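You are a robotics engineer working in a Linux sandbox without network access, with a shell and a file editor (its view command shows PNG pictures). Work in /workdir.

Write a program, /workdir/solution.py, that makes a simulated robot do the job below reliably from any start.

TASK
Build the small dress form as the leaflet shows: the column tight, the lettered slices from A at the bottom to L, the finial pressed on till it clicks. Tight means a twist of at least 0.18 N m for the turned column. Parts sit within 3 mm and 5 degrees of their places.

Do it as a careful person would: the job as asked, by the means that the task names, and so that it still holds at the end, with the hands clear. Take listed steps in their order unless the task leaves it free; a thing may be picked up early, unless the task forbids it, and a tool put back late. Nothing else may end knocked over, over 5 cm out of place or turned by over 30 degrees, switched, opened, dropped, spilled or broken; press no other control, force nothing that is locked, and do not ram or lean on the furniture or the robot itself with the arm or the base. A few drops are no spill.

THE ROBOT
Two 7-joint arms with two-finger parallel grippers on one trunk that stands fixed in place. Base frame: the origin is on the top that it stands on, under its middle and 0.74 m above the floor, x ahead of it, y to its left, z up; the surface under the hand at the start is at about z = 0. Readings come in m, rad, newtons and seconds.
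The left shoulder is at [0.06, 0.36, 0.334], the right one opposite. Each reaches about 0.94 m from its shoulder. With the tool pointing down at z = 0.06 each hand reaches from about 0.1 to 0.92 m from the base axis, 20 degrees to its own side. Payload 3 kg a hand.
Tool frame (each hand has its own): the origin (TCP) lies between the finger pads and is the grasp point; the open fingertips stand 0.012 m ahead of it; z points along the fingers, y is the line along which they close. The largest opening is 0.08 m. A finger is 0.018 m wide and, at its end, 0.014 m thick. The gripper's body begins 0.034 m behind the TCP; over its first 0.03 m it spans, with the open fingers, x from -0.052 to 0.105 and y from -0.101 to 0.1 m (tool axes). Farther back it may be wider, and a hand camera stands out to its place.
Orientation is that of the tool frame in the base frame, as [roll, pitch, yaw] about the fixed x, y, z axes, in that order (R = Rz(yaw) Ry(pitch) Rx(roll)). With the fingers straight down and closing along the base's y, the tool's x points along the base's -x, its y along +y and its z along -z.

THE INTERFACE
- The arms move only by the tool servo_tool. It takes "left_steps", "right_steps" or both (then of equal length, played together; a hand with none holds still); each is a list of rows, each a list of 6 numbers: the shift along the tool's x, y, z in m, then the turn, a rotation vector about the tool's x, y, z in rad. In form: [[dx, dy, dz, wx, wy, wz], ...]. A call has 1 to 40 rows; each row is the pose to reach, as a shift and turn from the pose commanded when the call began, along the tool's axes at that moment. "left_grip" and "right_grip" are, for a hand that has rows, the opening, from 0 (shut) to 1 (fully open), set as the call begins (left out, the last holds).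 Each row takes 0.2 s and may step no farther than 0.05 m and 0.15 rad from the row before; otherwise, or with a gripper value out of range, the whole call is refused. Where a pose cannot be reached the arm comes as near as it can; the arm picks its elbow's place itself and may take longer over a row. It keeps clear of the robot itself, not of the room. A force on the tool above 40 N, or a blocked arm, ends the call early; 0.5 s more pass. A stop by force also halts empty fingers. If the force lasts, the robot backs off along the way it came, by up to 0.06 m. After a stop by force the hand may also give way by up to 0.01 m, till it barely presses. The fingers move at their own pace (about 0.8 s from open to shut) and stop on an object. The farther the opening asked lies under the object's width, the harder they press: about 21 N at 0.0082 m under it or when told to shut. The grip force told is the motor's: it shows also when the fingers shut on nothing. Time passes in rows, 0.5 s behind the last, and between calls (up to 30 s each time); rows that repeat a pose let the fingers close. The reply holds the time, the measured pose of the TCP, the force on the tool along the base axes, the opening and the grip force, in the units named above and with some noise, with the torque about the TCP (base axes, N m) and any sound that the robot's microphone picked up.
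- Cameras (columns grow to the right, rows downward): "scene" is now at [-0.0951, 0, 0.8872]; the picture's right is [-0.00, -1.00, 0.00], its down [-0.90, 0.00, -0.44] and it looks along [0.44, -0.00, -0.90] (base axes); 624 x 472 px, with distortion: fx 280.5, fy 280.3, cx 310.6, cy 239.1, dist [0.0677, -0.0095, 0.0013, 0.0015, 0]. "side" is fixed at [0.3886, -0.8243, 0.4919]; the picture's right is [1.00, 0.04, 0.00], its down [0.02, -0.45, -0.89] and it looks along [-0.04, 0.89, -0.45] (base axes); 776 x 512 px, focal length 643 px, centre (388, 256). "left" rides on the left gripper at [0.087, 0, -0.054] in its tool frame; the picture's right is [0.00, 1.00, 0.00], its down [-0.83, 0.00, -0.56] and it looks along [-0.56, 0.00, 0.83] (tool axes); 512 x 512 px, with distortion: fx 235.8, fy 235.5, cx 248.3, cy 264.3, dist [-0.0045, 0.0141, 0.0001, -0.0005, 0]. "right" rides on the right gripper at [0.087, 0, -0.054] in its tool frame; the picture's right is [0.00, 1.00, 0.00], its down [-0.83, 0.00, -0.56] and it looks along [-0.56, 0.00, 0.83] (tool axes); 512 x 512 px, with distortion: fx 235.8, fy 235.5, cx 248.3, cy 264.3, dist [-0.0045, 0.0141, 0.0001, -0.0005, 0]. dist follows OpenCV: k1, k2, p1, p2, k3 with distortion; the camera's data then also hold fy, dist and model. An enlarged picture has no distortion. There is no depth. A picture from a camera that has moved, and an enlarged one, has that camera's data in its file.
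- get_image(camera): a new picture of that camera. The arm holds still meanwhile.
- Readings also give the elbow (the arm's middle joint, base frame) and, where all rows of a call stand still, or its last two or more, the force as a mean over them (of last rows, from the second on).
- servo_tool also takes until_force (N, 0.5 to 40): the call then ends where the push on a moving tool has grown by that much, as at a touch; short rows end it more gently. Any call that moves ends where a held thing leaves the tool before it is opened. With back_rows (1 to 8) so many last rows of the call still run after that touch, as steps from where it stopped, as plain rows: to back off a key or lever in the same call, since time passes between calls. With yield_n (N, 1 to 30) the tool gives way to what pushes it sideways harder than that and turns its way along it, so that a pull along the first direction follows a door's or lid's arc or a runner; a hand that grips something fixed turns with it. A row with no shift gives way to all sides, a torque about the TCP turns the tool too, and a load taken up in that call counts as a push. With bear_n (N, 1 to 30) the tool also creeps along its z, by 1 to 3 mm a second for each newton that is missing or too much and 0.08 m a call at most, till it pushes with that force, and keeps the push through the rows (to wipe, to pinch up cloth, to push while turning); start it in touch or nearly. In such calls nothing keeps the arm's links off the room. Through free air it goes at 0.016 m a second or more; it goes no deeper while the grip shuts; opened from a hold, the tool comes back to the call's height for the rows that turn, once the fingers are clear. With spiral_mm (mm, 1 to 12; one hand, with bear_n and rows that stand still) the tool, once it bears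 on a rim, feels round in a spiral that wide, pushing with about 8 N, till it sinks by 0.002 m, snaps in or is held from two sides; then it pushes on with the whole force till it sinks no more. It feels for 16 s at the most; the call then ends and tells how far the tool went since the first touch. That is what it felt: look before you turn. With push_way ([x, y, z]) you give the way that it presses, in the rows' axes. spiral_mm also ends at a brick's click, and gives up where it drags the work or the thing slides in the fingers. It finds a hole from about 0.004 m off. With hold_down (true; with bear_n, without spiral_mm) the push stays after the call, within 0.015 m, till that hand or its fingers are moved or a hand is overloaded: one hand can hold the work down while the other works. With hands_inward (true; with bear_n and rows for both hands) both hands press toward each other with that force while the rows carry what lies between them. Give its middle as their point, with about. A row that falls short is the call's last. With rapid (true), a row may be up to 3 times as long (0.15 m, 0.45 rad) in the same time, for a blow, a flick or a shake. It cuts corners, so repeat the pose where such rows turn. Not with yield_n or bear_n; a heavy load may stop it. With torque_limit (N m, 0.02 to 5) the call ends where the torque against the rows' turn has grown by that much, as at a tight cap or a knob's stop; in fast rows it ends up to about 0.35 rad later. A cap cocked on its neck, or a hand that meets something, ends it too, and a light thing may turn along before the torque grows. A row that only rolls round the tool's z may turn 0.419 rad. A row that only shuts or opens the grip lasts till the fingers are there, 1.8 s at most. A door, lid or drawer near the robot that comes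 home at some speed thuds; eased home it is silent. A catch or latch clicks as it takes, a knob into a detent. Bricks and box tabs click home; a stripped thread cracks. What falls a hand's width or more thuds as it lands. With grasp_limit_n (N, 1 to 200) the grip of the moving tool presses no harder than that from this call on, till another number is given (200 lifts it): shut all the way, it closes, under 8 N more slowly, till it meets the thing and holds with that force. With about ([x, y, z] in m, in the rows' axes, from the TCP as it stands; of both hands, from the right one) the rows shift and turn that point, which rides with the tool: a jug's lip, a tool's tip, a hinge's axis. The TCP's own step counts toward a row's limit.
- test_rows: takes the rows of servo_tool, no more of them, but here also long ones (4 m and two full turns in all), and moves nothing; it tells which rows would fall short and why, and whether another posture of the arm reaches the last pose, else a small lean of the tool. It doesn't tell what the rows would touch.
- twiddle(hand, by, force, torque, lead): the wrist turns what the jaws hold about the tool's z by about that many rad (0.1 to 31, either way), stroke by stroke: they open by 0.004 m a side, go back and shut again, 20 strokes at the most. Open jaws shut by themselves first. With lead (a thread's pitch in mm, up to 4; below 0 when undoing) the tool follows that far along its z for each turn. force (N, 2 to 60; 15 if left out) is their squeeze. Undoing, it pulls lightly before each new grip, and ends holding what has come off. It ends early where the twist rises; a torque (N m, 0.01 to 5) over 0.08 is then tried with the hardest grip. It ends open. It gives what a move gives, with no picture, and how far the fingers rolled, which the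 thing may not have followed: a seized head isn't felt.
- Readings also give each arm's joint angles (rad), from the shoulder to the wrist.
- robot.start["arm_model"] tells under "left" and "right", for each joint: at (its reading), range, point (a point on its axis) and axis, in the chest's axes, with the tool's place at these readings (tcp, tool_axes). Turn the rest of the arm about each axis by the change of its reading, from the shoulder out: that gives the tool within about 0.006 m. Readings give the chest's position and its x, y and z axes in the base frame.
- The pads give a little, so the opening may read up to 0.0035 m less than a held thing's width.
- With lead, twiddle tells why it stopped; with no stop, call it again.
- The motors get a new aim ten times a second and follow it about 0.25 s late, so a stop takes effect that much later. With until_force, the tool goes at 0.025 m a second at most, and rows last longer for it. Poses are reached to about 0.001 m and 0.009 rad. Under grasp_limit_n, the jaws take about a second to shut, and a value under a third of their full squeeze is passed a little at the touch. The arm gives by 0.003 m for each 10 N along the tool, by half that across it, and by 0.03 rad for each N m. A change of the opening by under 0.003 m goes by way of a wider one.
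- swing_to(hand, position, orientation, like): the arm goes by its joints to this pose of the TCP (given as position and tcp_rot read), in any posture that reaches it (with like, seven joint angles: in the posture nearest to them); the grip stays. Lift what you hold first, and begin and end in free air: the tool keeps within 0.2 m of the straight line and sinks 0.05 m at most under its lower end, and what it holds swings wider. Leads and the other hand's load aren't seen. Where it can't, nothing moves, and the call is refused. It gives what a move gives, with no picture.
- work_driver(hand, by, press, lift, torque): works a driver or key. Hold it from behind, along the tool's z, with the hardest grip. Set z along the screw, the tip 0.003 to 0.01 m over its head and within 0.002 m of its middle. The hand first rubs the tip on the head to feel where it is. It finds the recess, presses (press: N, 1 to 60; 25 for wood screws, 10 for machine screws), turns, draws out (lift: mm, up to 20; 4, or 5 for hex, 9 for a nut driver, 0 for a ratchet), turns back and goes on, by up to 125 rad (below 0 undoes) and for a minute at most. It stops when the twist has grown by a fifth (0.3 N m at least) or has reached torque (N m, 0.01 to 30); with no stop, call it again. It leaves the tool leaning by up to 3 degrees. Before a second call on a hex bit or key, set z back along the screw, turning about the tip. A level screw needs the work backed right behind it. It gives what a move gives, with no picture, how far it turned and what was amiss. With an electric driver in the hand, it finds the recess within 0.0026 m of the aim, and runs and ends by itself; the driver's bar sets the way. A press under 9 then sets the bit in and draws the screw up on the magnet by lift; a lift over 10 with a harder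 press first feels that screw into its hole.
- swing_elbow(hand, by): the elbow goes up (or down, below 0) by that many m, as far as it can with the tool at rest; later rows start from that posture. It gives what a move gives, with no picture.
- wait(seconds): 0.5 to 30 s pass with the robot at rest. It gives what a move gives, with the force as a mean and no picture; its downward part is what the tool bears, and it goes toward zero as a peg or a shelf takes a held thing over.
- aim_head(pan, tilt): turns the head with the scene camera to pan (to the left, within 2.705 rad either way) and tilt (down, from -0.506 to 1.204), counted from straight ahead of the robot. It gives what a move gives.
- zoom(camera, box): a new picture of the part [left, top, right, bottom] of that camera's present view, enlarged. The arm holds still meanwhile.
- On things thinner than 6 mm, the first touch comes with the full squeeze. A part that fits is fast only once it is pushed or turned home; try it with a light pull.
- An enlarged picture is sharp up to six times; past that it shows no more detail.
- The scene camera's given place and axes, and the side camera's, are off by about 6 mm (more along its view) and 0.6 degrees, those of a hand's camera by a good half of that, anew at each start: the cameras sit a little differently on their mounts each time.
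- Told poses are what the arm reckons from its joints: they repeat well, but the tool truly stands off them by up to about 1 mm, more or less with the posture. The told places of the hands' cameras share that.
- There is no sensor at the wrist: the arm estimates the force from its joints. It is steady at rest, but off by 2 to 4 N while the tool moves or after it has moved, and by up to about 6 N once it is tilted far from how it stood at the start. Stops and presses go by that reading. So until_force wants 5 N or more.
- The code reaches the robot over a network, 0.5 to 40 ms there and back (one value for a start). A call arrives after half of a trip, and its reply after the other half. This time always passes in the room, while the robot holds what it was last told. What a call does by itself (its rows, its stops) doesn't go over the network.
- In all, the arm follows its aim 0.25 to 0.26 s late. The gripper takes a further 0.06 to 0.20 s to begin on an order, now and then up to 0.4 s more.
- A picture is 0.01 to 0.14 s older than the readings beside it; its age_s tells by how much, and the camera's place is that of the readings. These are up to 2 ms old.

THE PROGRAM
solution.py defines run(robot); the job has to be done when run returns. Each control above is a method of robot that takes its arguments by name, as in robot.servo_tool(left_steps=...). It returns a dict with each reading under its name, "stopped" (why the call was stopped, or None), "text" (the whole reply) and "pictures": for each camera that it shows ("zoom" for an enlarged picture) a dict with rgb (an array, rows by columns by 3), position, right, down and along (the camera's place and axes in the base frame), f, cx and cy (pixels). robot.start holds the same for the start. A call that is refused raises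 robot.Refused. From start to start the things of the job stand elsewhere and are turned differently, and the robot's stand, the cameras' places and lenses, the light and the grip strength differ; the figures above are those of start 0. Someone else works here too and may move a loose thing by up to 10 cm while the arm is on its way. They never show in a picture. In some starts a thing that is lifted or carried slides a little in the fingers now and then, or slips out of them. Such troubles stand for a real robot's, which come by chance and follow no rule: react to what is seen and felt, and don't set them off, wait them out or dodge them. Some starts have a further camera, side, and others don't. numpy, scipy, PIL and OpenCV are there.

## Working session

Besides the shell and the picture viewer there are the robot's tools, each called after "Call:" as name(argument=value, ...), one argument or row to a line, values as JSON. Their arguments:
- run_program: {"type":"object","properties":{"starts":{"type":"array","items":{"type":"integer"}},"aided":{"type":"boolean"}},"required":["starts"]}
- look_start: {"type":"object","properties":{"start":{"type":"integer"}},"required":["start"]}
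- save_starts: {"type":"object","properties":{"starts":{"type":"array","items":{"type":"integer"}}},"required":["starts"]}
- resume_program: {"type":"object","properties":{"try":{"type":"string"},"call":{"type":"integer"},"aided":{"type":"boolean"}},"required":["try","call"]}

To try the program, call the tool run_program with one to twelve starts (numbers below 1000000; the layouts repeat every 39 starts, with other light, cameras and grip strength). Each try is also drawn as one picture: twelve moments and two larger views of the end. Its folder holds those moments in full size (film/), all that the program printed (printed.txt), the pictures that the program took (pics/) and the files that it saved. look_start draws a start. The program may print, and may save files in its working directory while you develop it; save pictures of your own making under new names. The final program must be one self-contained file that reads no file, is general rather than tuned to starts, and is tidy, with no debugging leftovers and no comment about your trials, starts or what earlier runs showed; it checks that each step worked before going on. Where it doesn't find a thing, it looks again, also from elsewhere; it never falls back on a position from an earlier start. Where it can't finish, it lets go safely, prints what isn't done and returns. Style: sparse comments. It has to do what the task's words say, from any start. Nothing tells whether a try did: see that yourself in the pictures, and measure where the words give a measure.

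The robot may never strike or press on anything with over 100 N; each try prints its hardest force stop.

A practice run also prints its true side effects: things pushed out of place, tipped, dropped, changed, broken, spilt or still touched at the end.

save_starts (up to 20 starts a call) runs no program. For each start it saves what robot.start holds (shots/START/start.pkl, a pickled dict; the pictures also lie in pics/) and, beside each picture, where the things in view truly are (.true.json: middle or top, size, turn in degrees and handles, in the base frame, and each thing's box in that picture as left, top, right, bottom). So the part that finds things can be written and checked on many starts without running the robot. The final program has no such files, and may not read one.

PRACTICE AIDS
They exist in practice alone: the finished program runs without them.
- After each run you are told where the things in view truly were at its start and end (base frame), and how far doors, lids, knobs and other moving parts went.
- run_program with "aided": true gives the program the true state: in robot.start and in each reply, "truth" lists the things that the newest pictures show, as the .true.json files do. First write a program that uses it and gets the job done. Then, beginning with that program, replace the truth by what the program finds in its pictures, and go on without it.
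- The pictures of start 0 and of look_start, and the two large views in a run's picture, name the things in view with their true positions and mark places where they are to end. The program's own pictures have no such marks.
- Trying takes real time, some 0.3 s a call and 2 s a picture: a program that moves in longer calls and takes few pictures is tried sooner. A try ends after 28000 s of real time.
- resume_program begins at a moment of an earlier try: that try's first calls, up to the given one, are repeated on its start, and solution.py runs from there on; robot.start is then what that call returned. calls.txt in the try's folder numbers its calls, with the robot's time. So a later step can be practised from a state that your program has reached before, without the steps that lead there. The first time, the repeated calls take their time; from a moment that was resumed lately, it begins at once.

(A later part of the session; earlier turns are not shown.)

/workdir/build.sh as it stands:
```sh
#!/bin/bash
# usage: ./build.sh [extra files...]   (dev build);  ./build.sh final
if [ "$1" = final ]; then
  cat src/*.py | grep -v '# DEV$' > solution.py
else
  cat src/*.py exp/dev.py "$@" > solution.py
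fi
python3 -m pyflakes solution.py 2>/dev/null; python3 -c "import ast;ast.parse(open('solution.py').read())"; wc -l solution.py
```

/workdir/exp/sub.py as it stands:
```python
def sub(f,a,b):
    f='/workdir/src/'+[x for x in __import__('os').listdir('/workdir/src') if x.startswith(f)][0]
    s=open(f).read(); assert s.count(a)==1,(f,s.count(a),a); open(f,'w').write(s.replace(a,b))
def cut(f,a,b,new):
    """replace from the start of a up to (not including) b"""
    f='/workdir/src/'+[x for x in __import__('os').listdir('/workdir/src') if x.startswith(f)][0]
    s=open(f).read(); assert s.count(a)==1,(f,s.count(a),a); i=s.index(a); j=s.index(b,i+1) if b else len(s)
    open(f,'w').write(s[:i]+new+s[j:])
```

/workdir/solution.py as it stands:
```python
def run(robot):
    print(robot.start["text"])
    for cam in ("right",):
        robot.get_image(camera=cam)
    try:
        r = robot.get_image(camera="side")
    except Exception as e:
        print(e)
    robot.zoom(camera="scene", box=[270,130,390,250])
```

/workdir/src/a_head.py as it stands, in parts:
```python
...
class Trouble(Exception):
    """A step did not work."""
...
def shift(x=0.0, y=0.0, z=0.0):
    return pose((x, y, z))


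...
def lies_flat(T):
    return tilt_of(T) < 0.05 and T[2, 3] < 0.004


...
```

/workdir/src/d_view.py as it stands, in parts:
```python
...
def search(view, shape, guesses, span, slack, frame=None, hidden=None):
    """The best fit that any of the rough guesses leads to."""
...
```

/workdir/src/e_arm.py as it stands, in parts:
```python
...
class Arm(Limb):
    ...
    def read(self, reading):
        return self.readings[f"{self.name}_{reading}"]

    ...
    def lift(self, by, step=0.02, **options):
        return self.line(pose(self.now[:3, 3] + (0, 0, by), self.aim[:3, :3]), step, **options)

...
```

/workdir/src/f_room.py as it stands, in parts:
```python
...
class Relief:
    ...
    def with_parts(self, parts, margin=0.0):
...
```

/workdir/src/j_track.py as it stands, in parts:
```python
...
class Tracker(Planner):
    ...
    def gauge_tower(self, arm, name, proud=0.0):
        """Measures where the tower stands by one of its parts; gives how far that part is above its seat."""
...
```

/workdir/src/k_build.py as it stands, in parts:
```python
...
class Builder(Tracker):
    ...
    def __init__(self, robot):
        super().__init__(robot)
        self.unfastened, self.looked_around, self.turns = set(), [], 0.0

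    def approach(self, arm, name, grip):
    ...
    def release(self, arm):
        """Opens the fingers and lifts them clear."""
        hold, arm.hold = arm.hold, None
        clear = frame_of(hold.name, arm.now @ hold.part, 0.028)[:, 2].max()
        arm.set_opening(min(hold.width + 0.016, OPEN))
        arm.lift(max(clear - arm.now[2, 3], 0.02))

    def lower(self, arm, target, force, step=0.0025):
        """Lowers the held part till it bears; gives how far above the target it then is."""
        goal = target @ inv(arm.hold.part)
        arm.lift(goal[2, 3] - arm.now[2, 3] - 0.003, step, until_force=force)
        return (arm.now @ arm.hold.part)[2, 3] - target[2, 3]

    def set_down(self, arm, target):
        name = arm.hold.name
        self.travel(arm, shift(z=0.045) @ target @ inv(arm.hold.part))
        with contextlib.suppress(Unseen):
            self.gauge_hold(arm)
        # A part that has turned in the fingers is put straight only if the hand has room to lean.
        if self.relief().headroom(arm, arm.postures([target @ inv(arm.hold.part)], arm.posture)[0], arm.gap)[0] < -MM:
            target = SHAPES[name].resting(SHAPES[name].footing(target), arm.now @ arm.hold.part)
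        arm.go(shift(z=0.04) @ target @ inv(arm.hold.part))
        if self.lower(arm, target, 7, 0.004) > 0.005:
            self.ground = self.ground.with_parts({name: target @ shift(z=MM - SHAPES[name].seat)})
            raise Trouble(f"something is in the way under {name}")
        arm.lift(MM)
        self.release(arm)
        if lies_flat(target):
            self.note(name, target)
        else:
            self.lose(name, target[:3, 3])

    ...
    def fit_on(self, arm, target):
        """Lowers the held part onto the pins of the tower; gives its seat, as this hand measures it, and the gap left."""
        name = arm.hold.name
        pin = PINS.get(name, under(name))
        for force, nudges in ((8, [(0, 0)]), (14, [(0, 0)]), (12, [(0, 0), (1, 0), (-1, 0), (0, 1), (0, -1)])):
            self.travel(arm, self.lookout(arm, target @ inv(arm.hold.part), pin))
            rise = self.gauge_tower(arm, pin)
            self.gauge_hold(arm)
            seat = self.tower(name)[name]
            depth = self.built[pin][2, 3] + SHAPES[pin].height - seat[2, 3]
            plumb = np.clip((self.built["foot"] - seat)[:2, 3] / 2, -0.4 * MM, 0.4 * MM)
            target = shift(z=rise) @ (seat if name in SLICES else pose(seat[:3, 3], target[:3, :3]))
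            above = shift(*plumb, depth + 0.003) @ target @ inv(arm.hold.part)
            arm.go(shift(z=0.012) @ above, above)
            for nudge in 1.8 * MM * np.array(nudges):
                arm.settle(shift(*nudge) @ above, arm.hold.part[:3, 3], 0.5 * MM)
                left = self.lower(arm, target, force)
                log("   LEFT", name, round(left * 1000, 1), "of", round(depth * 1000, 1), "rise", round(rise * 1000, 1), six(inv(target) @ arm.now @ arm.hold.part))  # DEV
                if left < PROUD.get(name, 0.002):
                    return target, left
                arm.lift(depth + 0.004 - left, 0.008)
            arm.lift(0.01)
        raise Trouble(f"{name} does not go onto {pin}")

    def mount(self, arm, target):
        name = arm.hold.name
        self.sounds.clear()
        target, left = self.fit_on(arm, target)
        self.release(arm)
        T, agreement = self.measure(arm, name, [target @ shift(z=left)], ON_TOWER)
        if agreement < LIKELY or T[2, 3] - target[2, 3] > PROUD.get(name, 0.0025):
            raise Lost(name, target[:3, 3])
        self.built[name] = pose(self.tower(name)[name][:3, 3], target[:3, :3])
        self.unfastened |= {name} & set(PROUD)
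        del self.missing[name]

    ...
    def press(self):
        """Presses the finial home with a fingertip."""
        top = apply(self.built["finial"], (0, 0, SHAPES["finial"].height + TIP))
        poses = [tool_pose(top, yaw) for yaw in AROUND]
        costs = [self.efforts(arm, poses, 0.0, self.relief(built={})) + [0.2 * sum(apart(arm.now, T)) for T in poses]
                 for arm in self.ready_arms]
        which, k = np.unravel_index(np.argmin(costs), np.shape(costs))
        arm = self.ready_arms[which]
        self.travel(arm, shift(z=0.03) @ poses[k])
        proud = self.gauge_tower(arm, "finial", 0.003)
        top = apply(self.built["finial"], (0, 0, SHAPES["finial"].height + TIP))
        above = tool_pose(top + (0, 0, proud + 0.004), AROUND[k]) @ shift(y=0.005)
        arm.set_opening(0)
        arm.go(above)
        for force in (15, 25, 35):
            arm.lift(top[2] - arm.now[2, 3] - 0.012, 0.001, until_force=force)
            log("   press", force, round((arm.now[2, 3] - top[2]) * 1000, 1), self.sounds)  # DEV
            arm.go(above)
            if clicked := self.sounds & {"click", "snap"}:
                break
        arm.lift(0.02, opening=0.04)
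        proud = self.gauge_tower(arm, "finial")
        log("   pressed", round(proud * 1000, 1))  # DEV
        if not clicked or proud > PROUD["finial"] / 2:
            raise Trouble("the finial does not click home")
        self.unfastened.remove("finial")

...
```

```bash
cd /workdir; ./build.sh final; cmp solution.py old/final_v2.py && echo restored; grep -h "heard" runs/03[5-9]*/log.txt runs/040*/log.txt 2>/dev/null | sed -E 's/.*(heard[^|]*).*/\1/' | cut -c1-60 | sort | uniq -c | sort -rn | head; echo; grep -h "LEFT finial" runs/0[23]*/log.txt runs/040*/log.txt | awk '{for(i=1;i<=NF;i++) if($i=="finial") print $(i+1), "rise", $(i+5)}' | sort -n | tr '\n' ';'; echo; grep -h "PLAN finial.*use" runs/03[5-9]*/log.txt runs/040*/log.txt | sed -E 's/.*lean ([0-9.]+) use ([a-z0-9]+).*/\1 \2/' | sort | uniq -c
```

```text
2018 solution.py
restored
     21 heard: snap
     10 heard: snap stopped in row 7 (left hand): the force on the t
      5 heard: snap stopped in row 7 (right hand): the force on the 
      1 heard: thud stopped in row 40 (left hand): the held thing le
      1 heard: thud stopped (right hand): the held thing left the to

-2.3 rise 2.8;-2.1 rise 4.1;-1.5 rise 1.8;-0.8 rise 1.2;-0.6 rise -0.1;-0.6 rise 1.8;-0.5 rise 0.5;-0.4 rise 0.5;-0.4 rise 1.3;-0.3 rise -0.1;-0.3 rise -0.3;-0.3 rise 1.2;-0.3 rise 1.3;-0.2 rise -0.4;-0.2 rise 0.1;-0.2 rise 0.2;-0.2 rise 0.4;-0.1 rise -0.2;-0.1 rise 0.1;-0.1 rise 0.2;-0.1 rise 0.3;-0.1 rise 0.4;-0.1 rise 0.7;-0.1 rise 1.3;-0.0 rise -0.4;-0.0 rise 0.7;-0.0 rise 0.9;0.0 rise 0.1;0.0 rise 0.4;0.0 rise 0.4;0.0 rise 0.5;0.0 rise 0.5;0.0 rise 0.7;0.0 rise 1.2;0.1 rise -0.1;0.1 rise -0.1;0.1 rise -0.3;0.1 rise -0.5;0.1 rise -0.6;0.1 rise 0.4;0.1 rise 0.6;0.1 rise 0.7;0.1 rise 1.0;0.1 rise 1.2;0.1 rise 1.4;0.2 rise -0.0;0.2 rise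 -0.4;0.2 rise 0.1;0.2 rise 0.2;0.2 rise 0.3;0.2 rise 0.3;0.2 rise 0.3;0.2 rise 0.4;0.2 rise 0.8;0.2 rise 0.8;0.2 rise 0.9;0.2 rise 0.9;0.2 rise 1.0;0.3 rise -0.2;0.3 rise -0.3;0.3 rise -0.4;0.3 rise 0.2;0.3 rise 0.4;0.3 rise 0.4;0.3 rise 0.5;0.3 rise 0.6;0.3 rise 0.7;0.3 rise 0.7;0.3 rise 0.9;0.3 rise 0.9;0.3 rise 1.0;0.4 rise -0.2;0.4 rise -0.7;0.4 rise 0.2;0.4 rise 0.3;0.4 rise 0.4;0.4 rise 1.7;0.5 rise -0.2;0.5 rise -0.6;0.5 rise 0.2;0.5 rise 0.3;0.5 rise 0.4;0.5 rise 0.5;0.5 rise 0.6;0.6 rise -0.2;0.6 rise -0.2;0.6 rise -0.5;0.6 rise 0.3;0.7 rise -0.5;0.7 rise 0.1;0.7 rise 0.2;0.7 rise 0.4;
     15 0.0 2
      5 0.2 2
      5 0.4 2
     10 0.5 2
      1 0.85 2
      2 0.93 1
```

```bash
cd /workdir; cat src/g_grips.py src/i_plan.py
```

```text
# ---------------------------------------------------------------- grips

# What a grip is good for; one that will do for mounting will also do for carrying.
SLIDE, CARRY, MOUNT = range(3)
# tool is the hand's pose in the part's frame.
Grip = namedtuple("Grip", "tool width opening cost use")
# part is the part's pose in the tool frame.
Hold = namedtuple("Hold", "name part width")
# A place to squeeze, with the fingertips' height over the part's bottom; lengths in mm.
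Pinch = namedtuple("Pinch", "middle yaws tip width cost")
AROUND = np.arange(16) * np.pi / 8
LEANS = (0, 0.2, -0.2, 0.4, -0.4, -0.5, 0.6, -0.7, 0.85, 0.93, 1.0, 1.15)
ROUND_PINCHES = {"collar": [(2, 30, 0)], "column": [(37.5, 27.2, 0), (12, 27.2, 1)], "neck": [(7.5, 24.8, 0), (12, 24.4, 1), (23, 6, 2.5)],
                 "ring": [(1.5, 27, 0)], "finial": [(2, 17, 0), (7, 17, 1), (10.5, 17, 2.5)]}
# Where a toppled round part is taken, in mm from its bottom.
WAISTS = {"collar": (5,), "column": (44, 19), "neck": (16.5,), "ring": (4,), "finial": (14,)}


def make_grip(tool, width, cost, use, aside=0.0):
    return Grip(tool @ shift(y=aside), width * MM, min(width * MM + 0.014 + 2 * abs(aside), OPEN), cost, use)


def tip_depth(lean):
    return TIP * np.cos(lean) + 0.009 * abs(np.sin(lean))


def tips_at(place, yaw, lean):
    """The tool's pose with the lowest edge of the fingertips at place."""
    ahead = max(TIP * abs(np.sin(lean)) - 0.009 * np.cos(lean), 0)
    return tool_pose(place + apply(spin(yaw), (np.sign(lean) * ahead, 0, tip_depth(lean))), yaw, lean)


def pinches(name):
    shape = SHAPES[name]
    if shape.round:
        return [Pinch((0, 0), AROUND, *pinch) for pinch in ROUND_PINCHES[name]]
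    body, top, lengthwise = shape.body, shape.seat / MM + 0.7, (np.pi / 2, -np.pi / 2)
    found = [Pinch((0, (body.back - body.front) / 2), (0, np.pi), tip, body.front + body.back, cost)
             for tip, cost in ((2, 0), (6.5, 1.5))]
    if body.half <= 35:
        found.append(Pinch((0, 0), lengthwise, 2, 2 * body.half, 1))
    if name == "L":
        return found + [Pinch((0, 0), AROUND, top, 10, 3)]
    return found + [Pinch((0.75, 0), lengthwise, top, 37.4, 3), Pinch((15, 0), AROUND, top, 9, 4), Pinch((-15, 0), AROUND, top, 6, 5)]


@functools.lru_cache(None)
def upright_grips(name):
    found = []
    for pinch in pinches(name):
        for yaw, lean in itertools.product(pinch.yaws, LEANS):
            tool, cost = tips_at(np.r_[pinch.middle, pinch.tip] * MM, yaw, lean), pinch.cost + 2 * abs(lean)
            found.append(make_grip(tool, pinch.width, cost, MOUNT if pinch.cost < 2 else CARRY))
            if not SHAPES[name].flat and pinch.tip <= 12:
                # With the hand to one side, a closing finger pushes the part to the middle.
                found += [make_grip(tool, pinch.width, cost + 3, CARRY, aside) for aside in (0.021, -0.021)]
    return found


def face_down(shape):
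    return pose((0, 0, shape.rim), (0, np.pi, 0))


@functools.lru_cache(None)
def touches(name, overturned):
    """Ways to lay both fingertips, or one of them, on a flat part's upper face."""
    shape, found = SHAPES[name], []
    leans = (0, 0.25, -0.25, 0.4, -0.4, -0.6, 0.8, 1.0)
    for yaw, lean, side in itertools.product(AROUND, leans, (0, 1, -1)):
        # The touch is in the middle of the face, or on the hand's side of it.
        for way in sorted({(0, 0), (np.sign(lean), 0), (np.sign(lean), side)}) if lean or side else ():
            back = spin(yaw)[:2, :2] @ way
            spot = 0.65 * back * shape.body.profile[-1, 0] / max(shape.body.gauge(back), 1e-6)
            tool = tips_at(np.r_[spot, shape.rim], yaw, lean) @ shift(y=side * (OPEN / 2 + 0.006))
            found.append(Grip(face_down(shape) @ tool if overturned else tool, 0, OPEN * abs(side),
                              abs(lean) + 0.65 * norm(way) + 0.5 * abs(side), SLIDE))
    return found


@functools.lru_cache(None)
def toppled_grips(name):
    """Grips for a part on its side or on its face. The more one leans, the farther it can turn the part."""
    shape, on_side, found = SHAPES[name], pose(turn=(0, -np.pi / 2, 0)), []
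    for side, lean in itertools.product((0, 1), LEANS):
        cost = 4 - 3 * abs(lean - 0.18)
        if shape.round:
            width = pinches(name)[0].width
            height = max(0.003 + tip_depth(lean) - width * MM / 2, 0)
            found += [make_grip(on_side @ tool_pose((waist * MM, 0, height), side * np.pi, lean), width, cost, CARRY)
                      for waist in WAISTS[name]]
            by_the_ends = on_side @ tool_pose((shape.height / 2, 0, height), (side + 0.5) * np.pi, lean)
            found.append(make_grip(by_the_ends, shape.height / MM, 5 + abs(lean), CARRY))
        else:
            found += [make_grip(face_down(shape) @ tips_at(np.r_[pinch.middle, pinch.tip] * MM, pinch.yaws[side], lean),
                                pinch.width, cost + pinch.cost, CARRY) for pinch in pinches(name) if pinch.cost < 2]
            by_the_edge = tips_at((0, 0, np.ptp(shape.points[:, 1]) - 0.009), side * np.pi, lean)
            found += [make_grip(inv(shape.resting(0, pose(turn=(roll, 0, 0)))) @ by_the_edge, shape.rim / MM, 4 + abs(lean), CARRY)
                      for roll in (np.pi / 2, -np.pi / 2)]
    return found


def grips(name, T):
    """The ways to take a part that lies at T."""
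    return toppled_grips(name) if toppled(T) else upright_grips(name)


# ---------------------------------------------------------------- planning

Plan = namedtuple("Plan", "cost name arm grip target use")
NO_PLAN = Plan(np.inf, *[None] * 5)
# The part whose pin another part goes onto, where that is not the part right under it.
PINS = {"column": "foot", "finial": "neck"}
NEIGHBOURHOOD, LEAST_GAP = 0.15, 0.004


def under(name):
    return (("foot",) + ORDER)[ORDER.index(name)]


class Planner(Bench):
    """Chooses the arm and the grip for each part."""

    def __init__(self, robot):
        super().__init__(robot)
        self.failed, self.least_gap = [], LEAST_GAP

    @property
    def ready_arms(self):
        return [arm for arm in self.arms if arm.calibrated]

    def tower(self, name):
        """The parts up to the named one, as they stand or will stand."""
        parts = dict(self.built)
        for n in ORDER[:ORDER.index(name) + 1]:
            parts.setdefault(n, parts[under(n)] @ shift(z=SHAPES[under(n)].seat))
        return parts

    def surroundings(self, name):
        """The relief without this part. The foot's slope is not in the way of a part that lies on it."""
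        T = self.loose[name]
        sunk = 0 if lies_flat(T) or toppled(T) else 0.01
        return self.relief([name], {**self.built, "foot": shift(z=-sunk) @ self.built["foot"]})

    def efforts(self, arm, poses, openings, relief):
        """How awkward each pose is for this arm; infinite where it cannot be taken from above."""
        poses, other = np.array(poses), self.other(arm)
        openings = np.broadcast_to(openings, len(poses))
        (postures, strain), (raised, raised_strain) = arm.postures(poses), arm.postures(shift(z=0.045) @ poses)
        strain = np.maximum(strain, raised_strain)
        room = np.minimum(*(arm.room(q, other, other.upright(other.parks)) for q in (postures, raised)))
        folded = np.maximum(postures, raised)[:, 3] > arm.tightest - 0.01
        awkward = folded + np.maximum(2 - room / 0.025, 0) + np.maximum(2 * arm.skew(poses) - 1, 0)
        costs = np.where((strain < 1) & (room > 0), strain + awkward, np.inf)
        for margin, penalty in ((self.least_gap, np.inf), (0.008, 0.6), (0.016, 0.3)):
            widened = relief.widened(margin)
            for opening in set(openings[np.isfinite(costs)]):
                rows = np.flatnonzero(np.isfinite(costs) & (openings == opening))
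                costs[rows[widened.headroom(arm, postures[rows], opening) < 0]] += penalty
        for failed_arm, T in self.failed:
            likeness = np.maximum(1 - abs(poses - T).max((1, 2)), 0.3) * (norm(poses[:, :3, 3] - T[:3, 3]) < 0.03)
            costs += 2 * likeness * (failed_arm is arm)
        return costs

    def pick_efforts(self, arm, choice, T, relief):
        return self.efforts(arm, [T @ g.tool for g in choice], [g.opening for g in choice], relief) + [g.cost for g in choice]

    def targets(self, name):
        """The poses that a part may take on the tower, each with a cost."""
        seat = self.tower(name)[name]
        if name in SLICES:
            return [(seat, 0.0)]
        turned = [seat @ spin(yaw) for yaw in AROUND]
        costs = np.zeros(len(turned))
        if name == "hip":
            # The hip plate sets the way that all slices face.
            for arm, height in itertools.product(self.ready_arms, (0.03, 0.18)):
                costs += np.minimum(self.efforts(arm, [T @ tool_pose((0, 0, height), 0) for T in turned], 0.07, self.ground), 3)
            costs = (costs + np.roll(costs, len(costs) // 2)) / 2
        return list(zip(turned, costs - costs.min()))

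    def best_move(self, name, targets, use):
        """The easiest way to take a part from where it lies to one of the targets."""
        start, relief = self.loose[name], self.surroundings(name)
        there = self.relief([name], {}).with_parts(self.built) if use == MOUNT else relief
        choice = touches(name, toppled(start)) if use == SLIDE else [g for g in grips(name, start) if g.use >= use]
        best = NO_PLAN
        for arm in self.ready_arms if choice and targets else ():
            costs = self.pick_efforts(arm, choice, start, relief)
            for k in np.argsort(costs)[:12]:
                if costs[k] + min(cost for _, cost in targets) >= best.cost:
                    break
                poses = np.array([T @ choice[k].tool for T in [start] + [T for T, _ in targets]])
                rolls = arm.upright(poses)[:, 6]
                totals = (costs[k] + self.efforts(arm, poses[1:], choice[k].opening, there)
                          + 0.05 * abs(rolls[1:] - rolls[0]) + [cost for _, cost in targets])
                if totals.min() < best.cost:
                    best = Plan(totals.min(), name, arm, choice[k], targets[totals.argmin()][0], use)
        return best

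    def resting_places(self, name, near, shun=None):
        """Free places on the table, each with a cost, from which the part can go onto the tower in its turn."""
        tower = self.tower(name)
        relief = Relief(np.maximum(self.relief([name]).heights, self.relief([name], tower).heights))
        spots = grid(np.arange(0.15, 0.6, 0.015), tower["foot"][1, 3] + np.arange(-0.7, 0.7, 0.015), [0])
        spots = spots[relief.widened(SHAPES[name].radius + 0.012).at(spots) == 0]
        if shun is not None:
            spots = spots[norm(spots - shun) > NEIGHBOURHOOD + 0.02]
        spread = []
        for spot in spots[np.argsort(norm(spots - near))]:
            if len(spread) < 40 and all(norm(spot - s) > 0.04 + 0.1 * norm(spot - near) for s in spread):
                spread.append(spot)
        places = [pose(spot) @ spin(yaw) for spot in spread for yaw in AROUND[::2]]
        grip, costs = upright_grips(name)[0], np.full(len(places), np.inf)
        for arm in self.ready_arms:
            if places and arm.postures([tower[name] @ spin(yaw) @ grip.tool for yaw in (0, np.pi)])[1].min() < 1:
                one = self.efforts(arm, [T @ grip.tool for T in places], grip.opening, relief).reshape(-1, 8)
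                both = np.sort([one, np.roll(one, 4, 1)], 0)
                costs = np.minimum(costs, (both[0] + np.minimum(both[1], 1)).ravel())
        places = [(T, cost + norm(T[:3, 3] - near)) for T, cost in zip(places, costs) if np.isfinite(cost)]
        return sorted(places, key=lambda place: place[1])

    def detour(self, name, shun=None):
        """A move to a better place on the table. A toppled part is, if it can be, let go so that it falls upright."""
        shape, places = SHAPES[name], self.resting_places(name, self.loose[name][:3, 3], shun)
        if toppled(self.loose[name]):
            steepest = np.diag(np.arctan(np.ptp(shape.points, axis=0)[[1, 0, 2]] / shape.seat) - 0.3)
            from_its_side = ([int(shape.round)], (0, 0.5, -0.5, 1, -1), (0, 0.005))
            options = from_its_side if self.loose[name][2, 2] > -0.5 else ([0, 1], (1, -1), (0.025, 0.04, 0.055))
            ways = [(share * steepest[axis], drop, abs(share) + 60 * drop) for axis, share, drop in itertools.product(*options)]
            if shun is not None:
                ways.append(((0, np.pi / 2 if shape.round else np.pi, 0), 0, 7))
            places = [(shape.resting(T[:3, 3] + (0, 0, drop), spin(yaw_of(T)) @ pose(turn=tilt)), cost + extra)
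                      for T, cost in places[:120] for tilt, drop, extra in ways]
        return self.best_move(name, places, CARRY)

    def slide_out(self, name):
        """A slide over the table, out of a corner where no grip fits."""
        T, relief = self.loose[name], self.surroundings(name)
        rim = apply(T, SHAPES[name].body.rings()[0])
        low = (relief.heights < 0.07).astype(np.float32)
        openness = Relief(ndimage.distance_transform_edt(low) * Relief.CELL + 0.2 * cv2.GaussianBlur(low, (0, 0), 20))
        targets = []
        for yaw in AROUND if SHAPES[name].flat and abs(T[2, 2]) > 0.92 else ():
            for distance in np.arange(0.01, 0.075, 0.01):
                move = distance * spin(yaw)[:3, 0]
                downhill = T[2, 2] * T[:3, 2] @ unit(move) > 0.05
                if downhill or (relief.at(rim + move) > relief.at(rim)).any():
                    break
                gain = openness.at(T[:3, 3] + move) - openness.at(T[:3, 3])
                if gain > 0.02:
                    targets.append((pose(move) @ T, 20 * (0.11 - gain)))
        return self.best_move(name, targets, SLIDE)

    def plan(self, name):
        """The next move towards getting this part onto the tower."""
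        place = self.loose[name][:3, 3]
        if SHAPES[name].round and lies_flat(self.loose[name]):
            self.loose[name] = pose(place) @ spin(self.arms[int(place[1] < 0)].bearing(place))
        plan = self.best_move(name, self.targets(name), MOUNT)
        for other_way, extra in ((self.detour, 2), (self.slide_out, 15 if toppled(self.loose[name]) else 5)):
            if plan.cost > extra + 0.5:
                other = other_way(name)
                plan = min(plan, other._replace(cost=other.cost + extra), key=lambda p: p.cost)
        return plan

    def make_room(self, name):
        """A move that takes this part, or one of its neighbours, well away from where it lies."""
        place = self.loose[name][:3, 3]
        distances = {n: norm(T[:3, 3] - place) for n, T in self.loose.items()}
        for neighbour in sorted(distances, key=lambda n: distances[n] - SHAPES[n].height):
            if distances[neighbour] < NEIGHBOURHOOD and (plan := self.detour(neighbour, place)).arm:
                return plan
        self.lose(name, place)
        self.least_gap = 0
        raise NoWay(f"no hand can get at {name}")

    def hemmed_in(self, name):
        """Whether the tower will be in the way of every good grip when this part's turn comes."""
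        T = self.loose[name]
        if apart(T, self.built["foot"])[0] > 0.25:
            return False
        now, later = (min(self.pick_efforts(arm, grips(name, T), T, self.relief([name], built)).min() for arm in self.ready_arms)
                      for built in (self.built, self.tower(name)))
        return later > now + 1.5
```

```bash
cd /workdir; grep -H "LEFT " runs/0[23]*/log.txt runs/040*/log.txt | python3 -c "
import sys,re,collections,numpy as np
d=collections.defaultdict(list)
for l in sys.stdin:
    m=re.search(r'runs/(\S+)/log.*LEFT (\w+) (\S+) of (\S+) rise (\S+)',l)
    if m: d[m[2] if len(m[2])>1 else 'slice'].append((float(m[3]),float(m[5]),m[1],m[2]))
for k,v in d.items():
    a=np.array([x[:2] for x in v]); ok=a[:,0]<(8 if k in('column','finial') else 2)
    print(k,len(a),'fail',(~ok).sum(),'rise',np.percentile(a[:,1],[0,1,50,99,100]).round(1),'felt',np.percentile(a[ok].sum(1),[0,1,50,99,100]).round(1))
    print('   ',[x for x in v if abs(x[1])>2.5 or x[0]>=(8 if k in('column','finial') else 2)][:14])
"
```

```text
neck 95 fail 0 rise [-2.2 -0.3  0.9  2.   2.8] felt [-2.  -0.7  0.4  1.5  1.8]
    [(-1.0, 2.8, '031_start82', 'neck')]
ring 96 fail 2 rise [-2.  -0.7  0.5  1.7  1.8] felt [-1.8 -1.   0.5  1.7  1.8]
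    [(3.0, 0.5, '022_start59', 'ring'), (10.1, 0.4, '034_start93', 'ring')]
finial 92 fail 0 rise [-0.7 -0.6  0.4  2.9  4.1] felt [-0.7 -0.6  0.5  2.   2.1]
    [(-2.1, 4.1, '031_start62', 'finial'), (-2.3, 2.8, '037_start218', 'finial')]
collar 122 fail 26 rise [-2.4 -0.8  0.3  1.4  1.5] felt [-2.  -0.8  0.5  1.9  2. ]
    [(20.8, 1.2, '022_start45', 'collar'), (21.1, 0.9, '022_start45', 'collar'), (20.7, 1.1, '030_start29', 'collar'), (9.6, 1.4, '030_start29', 'collar'), (21.5, 1.2, '030_start55', 'collar'), (21.0, -0.1, '030_start74', 'collar'), (20.4, -0.0, '030_start74', 'collar'), (20.2, -0.0, '030_start74', 'collar'), (21.6, -0.0, '030_start74', 'collar'), (20.1, 0.7, '031_start115', 'collar'), (20.6, -0.2, '031_start74', 'collar'), (9.3, -0.3, '031_start78', 'collar'), (20.8, 1.0, '031_start79', 'collar'), (9.6, 0.9, '031_start80', 'collar')]
column 110 fail 15 rise [-2.2 -0.7  0.2  1.4  1.9] felt [2.9 4.1 5.2 6.5 6.6]
    [(9.8, 0.9, '022_start50', 'column'), (12.4, 1.4, '023_start55', 'column'), (12.1, 1.3, '023_start55', 'column'), (11.8, 1.4, '023_start55', 'column'), (12.5, 1.4, '023_start55', 'column'), (11.2, 1.4, '023_start55', 'column'), (12.6, 1.4, '023_start55', 'column'), (11.2, 1.4, '023_start55', 'column'), (9.7, 0.3, '030_start73', 'column'), (11.0, -0.1, '031_start78', 'column'), (10.2, 0.0, '031_start78', 'column'), (9.7, -0.0, '031_start85', 'column'), (9.7, 0.2, '033_start90', 'column'), (9.8, -0.2, '033_start90', 'column')]
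hip 100 fail 5 rise [-2.1 -1.1 -0.3  0.9  1.1] felt [-1.5 -0.6  0.8  2.   2.4]
    [(5.0, 0.9, '031_start82', 'hip'), (9.0, -0.2, '034_start101', 'hip'), (8.9, -0.6, '034_start104', 'hip'), (8.7, 0.1, '037_start216', 'hip'), (8.7, -0.1, '037_start219', 'hip')]
slice 1163 fail 30 rise [-2.7 -1.6  0.4  1.8  2.5] felt [-2.  -1.2  0.8  2.3  2.8]
    [(5.7, 1.8, '030_start55', 'D'), (6.6, 0.5, '030_start73', 'A'), (2.0, -0.0, '030_start77', 'A'), (7.3, 0.4, '031_start115', 'E'), (3.5, 0.6, '031_start115', 'K'), (5.6, 0.2, '031_start62', 'B'), (6.2, 0.2, '031_start62', 'E'), (6.5, 0.9, '031_start79', 'I'), (7.3, 1.6, '031_start84', 'H'), (7.0, -1.8, '033_start96', 'F'), (0.7, -2.7, '033_start96', 'I'), (1.2, -2.6, '033_start96', 'K'), (5.7, 0.6, '033_start97', 'A'), (5.7, 0.5, '033_start97', 'C')]
```

```bash
cd /workdir; cp -r src old/src_ctx9; python3 - <<'E'
exec(open('/workdir/exp/sub.py').read())
sub('k','''        self.unfastened, self.looked_around, self.turns = set(), [], 0.0
''','''        self.unfastened, self.looked_around, self.turns, self.early_touches = set(), [], 0.0, 0

    @property
    def clicked(self):
        return bool(self.sounds & {"click", "snap"})
''')
sub('k','''        if self.lower(arm, target, 7, 0.004) > 0.005:
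            self.ground = self.ground.with_parts({name: target @ shift(z=MM - SHAPES[name].seat)})
            raise Trouble(f"something is in the way under {name}")
        arm.lift(MM)
        self.release(arm)
        if lies_flat(target):
''','''        early = self.lower(arm, target, 7, 0.004) > 0.005
        # An early touch at place after place means that the part hangs lower than thought.
        if early and self.early_touches < 2:
            self.early_touches += 1
            self.ground = self.ground.with_parts({name: target @ shift(z=MM - SHAPES[name].seat)})
            raise Trouble(f"something is in the way under {name}")
        self.early_touches = 0
        arm.lift(MM)
        self.release(arm)
        if lies_flat(target) and not early:
''')
sub('k','''            rise = self.gauge_tower(arm, pin)
''','''            rise = np.clip(self.gauge_tower(arm, pin), -2.5 * MM, 2.5 * MM)
''')
sub('k','''                if left < PROUD.get(name, 0.002):
''','''                if left < PROUD.get(name, 0.002) or self.clicked:
''')
sub('k','''        if agreement < LIKELY or T[2, 3] - target[2, 3] > PROUD.get(name, 0.0025):
''','''        if not self.clicked and (agreement < LIKELY or T[2, 3] - target[2, 3] > PROUD.get(name, 0.0025)):
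''')
sub('k','''            if clicked := self.sounds & {"click", "snap"}:
''','''            if self.clicked:
''')
sub('k','''        if not clicked or proud''','''        if not self.clicked or proud''')
E
./build.sh
```

```text
2087 solution.py
```

Call:
run_program(
  starts=[377777,257,296,335],
)

```text
start 377777: the program ran to its end; ended at 603 s after 512 calls; force stops 0; side effects: none; picture: runs/044_start377777/film.png
truly, at the start (base frame, m): form foot middle [0.377, -0.063, 0.022], turned -90.0 degrees; column collar middle [0.263, -0.04, 0.005], turned 162.0 degrees; hip plate middle [0.482, -0.015, 0.011], turned -88.0 degrees; form slice middle [0.384, 0.089, 0.01], turned 115.0 degrees; form slice middle [0.281, -0.403, 0.01], turned -74.0 degrees; form slice middle [0.147, 0.234, 0.01], turned 118.0 degrees; form slice middle [0.331, -0.211, 0.01], turned 107.0 degrees; form slice middle [0.484, 0.194, 0.01], turned 20.0 degrees; form slice middle [0.517, -0.359, 0.01], turned 170.0 degrees; form slice middle [0.476, 0.079, 0.01], turned -89.0 degrees; form slice middle [0.236, -0.269, 0.01], turned -61.0 degrees; form slice middle [0.346, 0.231, 0.01], turned 120.0 degrees; form slice middle [0.386, -0.345, 0.01], turned 73.0 degrees; form slice middle [0.165, 0.0, 0.01], turned 171.0 degrees; form slice middle [0.443, -0.224, 0.011], turned -10.0 degrees; form neck middle [0.139, 0.105, 0.019], turned 57.0 degrees
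truly, at the end (base frame, m): form foot middle [0.377, -0.064, 0.022], turned -87.0 degrees; column collar middle [0.377, -0.064, 0.027], turned 175.0 degrees; hip plate middle [0.378, -0.062, 0.092], turned -45.0 degrees; form slice middle [0.378, -0.062, 0.106], turned -45.0 degrees; form slice middle [0.379, -0.061, 0.119], turned -46.0 degrees; form slice middle [0.378, -0.062, 0.132], turned -46.0 degrees; form slice middle [0.377, -0.062, 0.145], turned -46.0 degrees; form slice middle [0.376, -0.064, 0.158], turned -46.0 degrees; form slice middle [0.376, -0.064, 0.171], turned -46.0 degrees; form slice middle [0.376, -0.065, 0.184], turned -46.0 degrees; form slice middle [0.375, -0.065, 0.197], turned -47.0 degrees; form slice middle [0.373, -0.066, 0.21], turned -47.0 degrees; form slice middle [0.375, -0.065, 0.223], turned -47.0 degrees; form slice middle [0.378, -0.063, 0.236], turned -47.0 degrees; form slice middle [0.378, -0.063, 0.25], turned -47.0 degrees; form neck middle [0.378, -0.064, 0.271], turned 128.0 degrees
The dress form is built.
real 700 cpu 38

start 257: the program ran to its end; ended at 583 s after 490 calls; force stops 0; side effects: none; picture: runs/044_start257/film.png
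truly, at the start (base frame, m): form foot middle [0.377, -0.063, 0.022], turned -90.0 degrees; column collar middle [0.263, -0.04, 0.005], turned 162.0 degrees; hip plate middle [0.482, -0.015, 0.011], turned -88.0 degrees; form slice middle [0.384, 0.089, 0.01], turned 115.0 degrees; form slice middle [0.281, -0.403, 0.01], turned -74.0 degrees; form slice middle [0.147, 0.234, 0.01], turned 118.0 degrees; form slice middle [0.331, -0.211, 0.01], turned 107.0 degrees; form slice middle [0.484, 0.194, 0.01], turned 20.0 degrees; form slice middle [0.517, -0.359, 0.01], turned 170.0 degrees; form slice middle [0.476, 0.079, 0.01], turned -89.0 degrees; form slice middle [0.236, -0.269, 0.01], turned -61.0 degrees; form slice middle [0.346, 0.231, 0.01], turned 120.0 degrees; form slice middle [0.386, -0.345, 0.01], turned 73.0 degrees; form slice middle [0.165, 0.0, 0.01], turned 171.0 degrees; form slice middle [0.443, -0.224, 0.011], turned -10.0 degrees; form neck middle [0.139, 0.105, 0.019], turned 57.0 degrees
truly, at the end (base frame, m): form foot middle [0.377, -0.063, 0.022], turned -87.0 degrees; column collar middle [0.377, -0.063, 0.027], turned 175.0 degrees; hip plate middle [0.378, -0.062, 0.092], turned -45.0 degrees; form slice middle [0.378, -0.061, 0.106], turned -45.0 degrees; form slice middle [0.379, -0.061, 0.119], turned -45.0 degrees; form slice middle [0.378, -0.062, 0.132], turned -45.0 degrees; form slice middle [0.377, -0.062, 0.145], turned -45.0 degrees; form slice middle [0.376, -0.063, 0.158], turned -46.0 degrees; form slice middle [0.376, -0.063, 0.171], turned -46.0 degrees; form slice middle [0.376, -0.063, 0.184], turned -46.0 degrees; form slice middle [0.375, -0.064, 0.197], turned -46.0 degrees; form slice middle [0.373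, -0.066, 0.21], turned -46.0 degrees; form slice middle [0.375, -0.064, 0.223], turned -46.0 degrees; form slice middle [0.378, -0.062, 0.236], turned -46.0 degrees; form slice middle [0.378, -0.061, 0.25], turned -46.0 degrees; form neck middle [0.377, -0.062, 0.271], turned 129.0 degrees
The dress form is built.
real 664 cpu 37

start 296: the program ran to its end; ended at 596 s after 514 calls; force stops 0; side effects: none; picture: runs/044_start296/film.png
truly, at the start (base frame, m): form foot middle [0.377, -0.063, 0.022], turned -90.0 degrees; column collar middle [0.263, -0.04, 0.005], turned 162.0 degrees; hip plate middle [0.482, -0.015, 0.011], turned -88.0 degrees; form slice middle [0.384, 0.089, 0.01], turned 115.0 degrees; form slice middle [0.281, -0.403, 0.01], turned -74.0 degrees; form slice middle [0.147, 0.234, 0.01], turned 118.0 degrees; form slice middle [0.331, -0.211, 0.01], turned 107.0 degrees; form slice middle [0.484, 0.194, 0.01], turned 20.0 degrees; form slice middle [0.517, -0.359, 0.01], turned 170.0 degrees; form slice middle [0.476, 0.079, 0.01], turned -89.0 degrees; form slice middle [0.236, -0.269, 0.01], turned -61.0 degrees; form slice middle [0.346, 0.231, 0.01], turned 120.0 degrees; form slice middle [0.386, -0.345, 0.01], turned 73.0 degrees; form slice middle [0.165, 0.0, 0.01], turned 171.0 degrees; form slice middle [0.443, -0.224, 0.011], turned -10.0 degrees; form neck middle [0.139, 0.105, 0.019], turned 57.0 degrees
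truly, at the end (base frame, m): form foot middle [0.377, -0.063, 0.022], turned -88.0 degrees; column collar middle [0.377, -0.063, 0.027], turned 174.0 degrees; hip plate middle [0.378, -0.062, 0.092], turned -45.0 degrees; form slice middle [0.378, -0.062, 0.106], turned -45.0 degrees; form slice middle [0.378, -0.061, 0.119], turned -45.0 degrees; form slice middle [0.378, -0.061, 0.132], turned -45.0 degrees; form slice middle [0.377, -0.062, 0.145], turned -46.0 degrees; form slice middle [0.377, -0.063, 0.158], turned -46.0 degrees; form slice middle [0.377, -0.064, 0.171], turned -46.0 degrees; form slice middle [0.376, -0.064, 0.184], turned -46.0 degrees; form slice middle [0.376, -0.065, 0.197], turned -46.0 degrees; form slice middle [0.374, -0.066, 0.21], turned -46.0 degrees; form slice middle [0.375, -0.065, 0.223], turned -46.0 degrees; form slice middle [0.378, -0.062, 0.236], turned -47.0 degrees; form slice middle [0.378, -0.061, 0.25], turned -47.0 degrees; form neck middle [0.377, -0.062, 0.271], turned 130.0 degrees
The dress form is built.
real 685 cpu 36

start 335: the program ran to its end; ended at 598 s after 506 calls; force stops 0; side effects: none; picture: runs/044_start335/film.png
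truly, at the start (base frame, m): form foot middle [0.377, -0.063, 0.022], turned -90.0 degrees; column collar middle [0.263, -0.04, 0.005], turned 162.0 degrees; hip plate middle [0.482, -0.015, 0.011], turned -88.0 degrees; form slice middle [0.384, 0.089, 0.01], turned 115.0 degrees; form slice middle [0.281, -0.403, 0.01], turned -74.0 degrees; form slice middle [0.147, 0.234, 0.01], turned 118.0 degrees; form slice middle [0.331, -0.211, 0.01], turned 107.0 degrees; form slice middle [0.484, 0.194, 0.01], turned 20.0 degrees; form slice middle [0.517, -0.359, 0.01], turned 170.0 degrees; form slice middle [0.476, 0.079, 0.01], turned -89.0 degrees; form slice middle [0.236, -0.269, 0.01], turned -61.0 degrees; form slice middle [0.346, 0.231, 0.01], turned 120.0 degrees; form slice middle [0.386, -0.345, 0.01], turned 73.0 degrees; form slice middle [0.165, 0.0, 0.01], turned 171.0 degrees; form slice middle [0.443, -0.224, 0.011], turned -10.0 degrees; form neck middle [0.139, 0.105, 0.019], turned 57.0 degrees
truly, at the end (base frame, m): form foot middle [0.377, -0.063, 0.022], turned -86.0 degrees; column collar middle [0.376, -0.063, 0.027], turned 176.0 degrees; hip plate middle [0.377, -0.062, 0.092], turned -45.0 degrees; form slice middle [0.377, -0.062, 0.106], turned -45.0 degrees; form slice middle [0.378, -0.061, 0.119], turned -45.0 degrees; form slice middle [0.377, -0.062, 0.132], turned -45.0 degrees; form slice middle [0.377, -0.063, 0.145], turned -45.0 degrees; form slice middle [0.376, -0.063, 0.158], turned -45.0 degrees; form slice middle [0.376, -0.064, 0.171], turned -45.0 degrees; form slice middle [0.376, -0.064, 0.184], turned -45.0 degrees; form slice middle [0.376, -0.064, 0.197], turned -45.0 degrees; form slice middle [0.374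, -0.066, 0.21], turned -45.0 degrees; form slice middle [0.375, -0.064, 0.223], turned -46.0 degrees; form slice middle [0.378, -0.061, 0.236], turned -46.0 degrees; form slice middle [0.378, -0.061, 0.25], turned -46.0 degrees; form neck middle [0.378, -0.061, 0.271], turned 39.0 degrees
The dress form is built.
real 674 cpu 37
```

```bash
cd /workdir; for s in 377777 257 296 335; do echo == $s; grep -E "TROUBLE" runs/044_start$s/log.txt | cut -c1-120; sed -n '/PLAN finial.*use 2/,$p' runs/044_start$s/log.txt | grep -E "PLAN|LEFT|measure|heard|press" | cut -c1-200; done
```

```text
== 377777
[  646] PLAN finial right 2.6 grip 1.7 lean 0.85 use 2 [376.7, -62.9, 279.1] yaw -1.7 up [0.0, 0.0, 1.0]
[  654]    measure 99 finial 0.83 [451.6, -426.3, -1.4] yaw -9.5 up [-0.003, -0.004, 1.0] moved [0.2, -0.9, -0.9, 3.9, -2.2, 0.0] 
[  657]    measure 100 finial 0.75 [451.7, -426.3, -1.4] yaw -9.5 up [-0.001, -0.001, 1.0] moved [0.1, 0.1, -1.0, 1.1, -0.6, 0.0] 
[  666]    measure 101 neck 0.64 [377.0, -65.1, 247.4] yaw -1.7 up [-0.004, 0.001, 1.0] moved [0.3, -2.1, -3.7, -0.4, -4.1, -0.0] 
[  667]    measure 102 finial 0.96 [388.9, -36.5, 324.3] yaw -1.8 up [0.001, 0.001, 1.0] moved [-0.4, -0.1, 0.3, -3.3, 0.7, 0.0] 
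[  679]   584.3 r servo [378.9, -60.7, 296.5] yaw 1.15 gap 15.8 G 39.4 F [3.1, 0.4, 0.5] M [0.826, 0.227, 0.045, 1.883, -0.229, 1.855, -0.25] heard: snap stopped in row 7 (right hand): the force on th
[  679]    LEFT finial 3.5 of 10.0 rise -2.5 [0.4, 1.9, 3.5, -1.5, -0.2, -0.8]
[  683]    measure 103 finial 0.95 [377.1, -64.0, 280.7] yaw -1.7 up [-0.002, -0.002, 1.0] moved [0.0, 1.1, 0.6, 2.6, -2.4, 0.0] 
[  687]    measure 104 finial 0.89 [378.0, -63.5, 279.7] yaw -1.7 up [-0.001, -0.001, 1.0] moved [0.9, 1.6, -2.4, 1.3, -1.4, 0.0] 
[  694]    press 15 1.1 {'snap'}
[  698]    measure 105 finial 0.83 [377.6, -63.6, 279.8] yaw -1.7 up [-0.001, -0.001, 1.0] moved [-0.3, -0.1, 0.6, 1.2, -1.1, 0.0] 
[  698]    pressed 0.6
== 257
[  605] PLAN finial right 2.5 grip 1.0 lean 0.5 use 2 [376.7, -61.7, 279.3] yaw -1.4 up [0.0, 0.0, 1.0]
[  614]    measure 96 finial 0.77 [451.3, -426.8, 0.2] yaw -9.8 up [0.0, 0.0, 1.0] moved [-0.3, 0.5, 0.6, -0.3, 0.2, 0.0] 
[  618]    measure 97 finial 0.82 [451.2, -426.5, -0.1] yaw -9.8 up [-0.0, 0.001, 1.0] moved [-0.1, 0.3, -0.3, -0.9, -0.3, -0.0] 
[  631]    measure 98 neck 0.65 [377.3, -62.7, 251.9] yaw -1.4 up [-0.002, 0.002, 1.0] moved [0.6, -0.9, 0.5, -1.7, -2.1, -0.0] 
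[  633]    measure 99 finial 0.99 [376.4, -62.0, 323.6] yaw -1.7 up [0.009, 0.005, 1.0] moved [-0.8, -0.6, -0.5, -6.7, 7.3, 0.0] 
[  642]   565.9 r servo [377.4, -62.6, 296.9] yaw -2.38 gap 16.1 G 28.3 F [0.3, 0.9, 7.0] M [0.588, 0.009, 0.169, 2.107, -0.007, 1.524, -3.147] heard: snap
[  642]    LEFT finial -0.8 of 10.0 rise 0.5 [-0.3, -0.2, -0.8, -5.6, -0.2, 5.4]
[  648]    measure 100 finial 0.81 [377.4, -62.5, 279.7] yaw -1.4 up [-0.0, 0.002, 1.0] moved [0.1, 0.1, 0.6, -2.0, -0.4, -0.0] 
[  651]    measure 101 finial 0.91 [377.2, -62.4, 279.6] yaw -1.4 up [0.002, 0.0, 1.0] moved [-0.1, 0.3, -2.7, -0.5, 2.0, 0.0] 
[  657]    press 15 0.7 {'snap'}
[  661]    measure 102 finial 0.91 [377.3, -62.2, 279.6] yaw -1.4 up [0.002, 0.001, 1.0] moved [0.1, 0.2, 0.3, -0.6, 1.5, 0.0] 
[  661]    pressed 0.3
== 296
[  633] PLAN finial right 2.4 grip 0.8 lean 0.4 use 2 [376.2, -63.1, 279.3] yaw -1.6 up [0.0, 0.0, 1.0]
[  640]    measure 97 finial 0.77 [451.6, -427.2, 0.4] yaw -9.9 up [0.001, -0.003, 1.0] moved [4.4, 0.8, 0.8, 2.5, 1.7, -0.0] 
[  644]    measure 98 finial 0.8 [451.6, -426.7, -0.4] yaw -9.9 up [0.001, -0.001, 1.0] moved [-0.1, 0.5, -0.8, 1.2, 1.5, -0.0] 
[  657]    measure 99 neck 0.59 [376.9, -62.2, 252.1] yaw -1.6 up [-0.001, -0.005, 1.0] moved [0.7, 0.9, 0.9, 5.1, -0.8, 0.0] 
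[  658]    measure 100 finial 0.96 [376.8, -63.8, 324.2] yaw -1.7 up [0.002, -0.003, 1.0] moved [-0.3, -0.3, -0.3, 2.5, 2.9, -0.0] 
[  664]   580.1 r servo [376.5, -62.6, 296.5] yaw -2.39 gap 16.0 G 39.1 F [-1.3, 1.2, 5.7] M [0.721, -0.059, 0.03, 2.187, 0.005, 1.412, -3.147] heard: snap
[  664]    LEFT finial -0.6 of 10.0 rise 0.9 [-0.1, -0.1, -0.6, 4.6, 0.8, -0.8]
[  670]    measure 101 finial 0.8 [376.7, -62.6, 279.8] yaw -1.6 up [0.003, -0.002, 1.0] moved [-0.1, -0.4, 0.3, 1.8, 3.0, -0.0] 
[  672]    measure 102 finial 0.92 [377.2, -62.2, 280.0] yaw -1.6 up [0.002, -0.001, 1.0] moved [0.3, -0.0, -2.2, 0.5, 1.8, -0.0] 
[  679]    press 15 1.2 {'snap'}
[  682]    measure 103 finial 0.92 [376.9, -62.1, 279.7] yaw -1.6 up [0.001, -0.002, 1.0] moved [-0.3, 0.1, 0.4, 1.9, 1.1, -0.0] 
[  682]    pressed 0.4
== 335
[  622] PLAN finial right 2.5 grip 1.7 lean 0.85 use 2 [376.9, -60.4, 279.6] yaw -23.0 up [0.0, 0.0, 1.0]
[  631]    measure 96 finial 0.86 [450.8, -426.5, -1.2] yaw -9.6 up [-0.001, -0.004, 1.0] moved [-1.2, -0.5, -0.9, 4.5, 0.2, -0.0] 
[  634]    measure 97 finial 0.8 [451.3, -426.2, -1.1] yaw -9.6 up [-0.0, -0.003, 1.0] moved [0.4, 0.3, -0.7, 3.4, 0.1, -0.0] 
[  644]    measure 98 neck 0.75 [375.8, -61.6, 252.7] yaw -90.5 up [-0.002, -0.002, 1.0] moved [1.2, -1.0, 1.1, 2.2, 2.4, -0.0] 
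[  645]    measure 99 finial 0.89 [398.9, -40.1, 324.9] yaw -23.0 up [0.005, -0.002, 1.0] moved [-0.9, -0.2, 0.7, -0.5, 4.1, 0.0] 
[  653]   578.7 r servo [379.3, -59.4, 295.6] yaw 0.77 gap 16.0 G 39.8 F [1.5, -3.5, 1.8] M [0.728, 0.265, 0.038, 1.826, -0.021, 1.904, 0.0] heard: snap
[  653]    LEFT finial -0.9 of 10.0 rise 1.1 [0.6, 0.9, -0.9, -0.5, -0.9, 0.1]
[  658]    measure 100 finial 0.96 [377.0, -61.4, 280.5] yaw -23.0 up [-0.001, -0.0, 1.0] moved [1.0, 0.7, 0.7, 0.8, -0.7, 0.0] 
[  663]    measure 101 finial 0.91 [378.5, -60.3, 279.8] yaw -23.0 up [-0.001, -0.001, 1.0] moved [1.9, 2.2, -2.9, 1.9, -0.7, 0.0] 
[  669]    press 15 0.2 {'snap'}
[  672]    measure 102 finial 0.88 [378.3, -60.5, 279.5] yaw -23.0 up [-0.001, 0.0, 1.0] moved [-0.1, -0.2, -0.1, 0.4, -1.1, 0.0] 
[  672]    pressed -0.1
```

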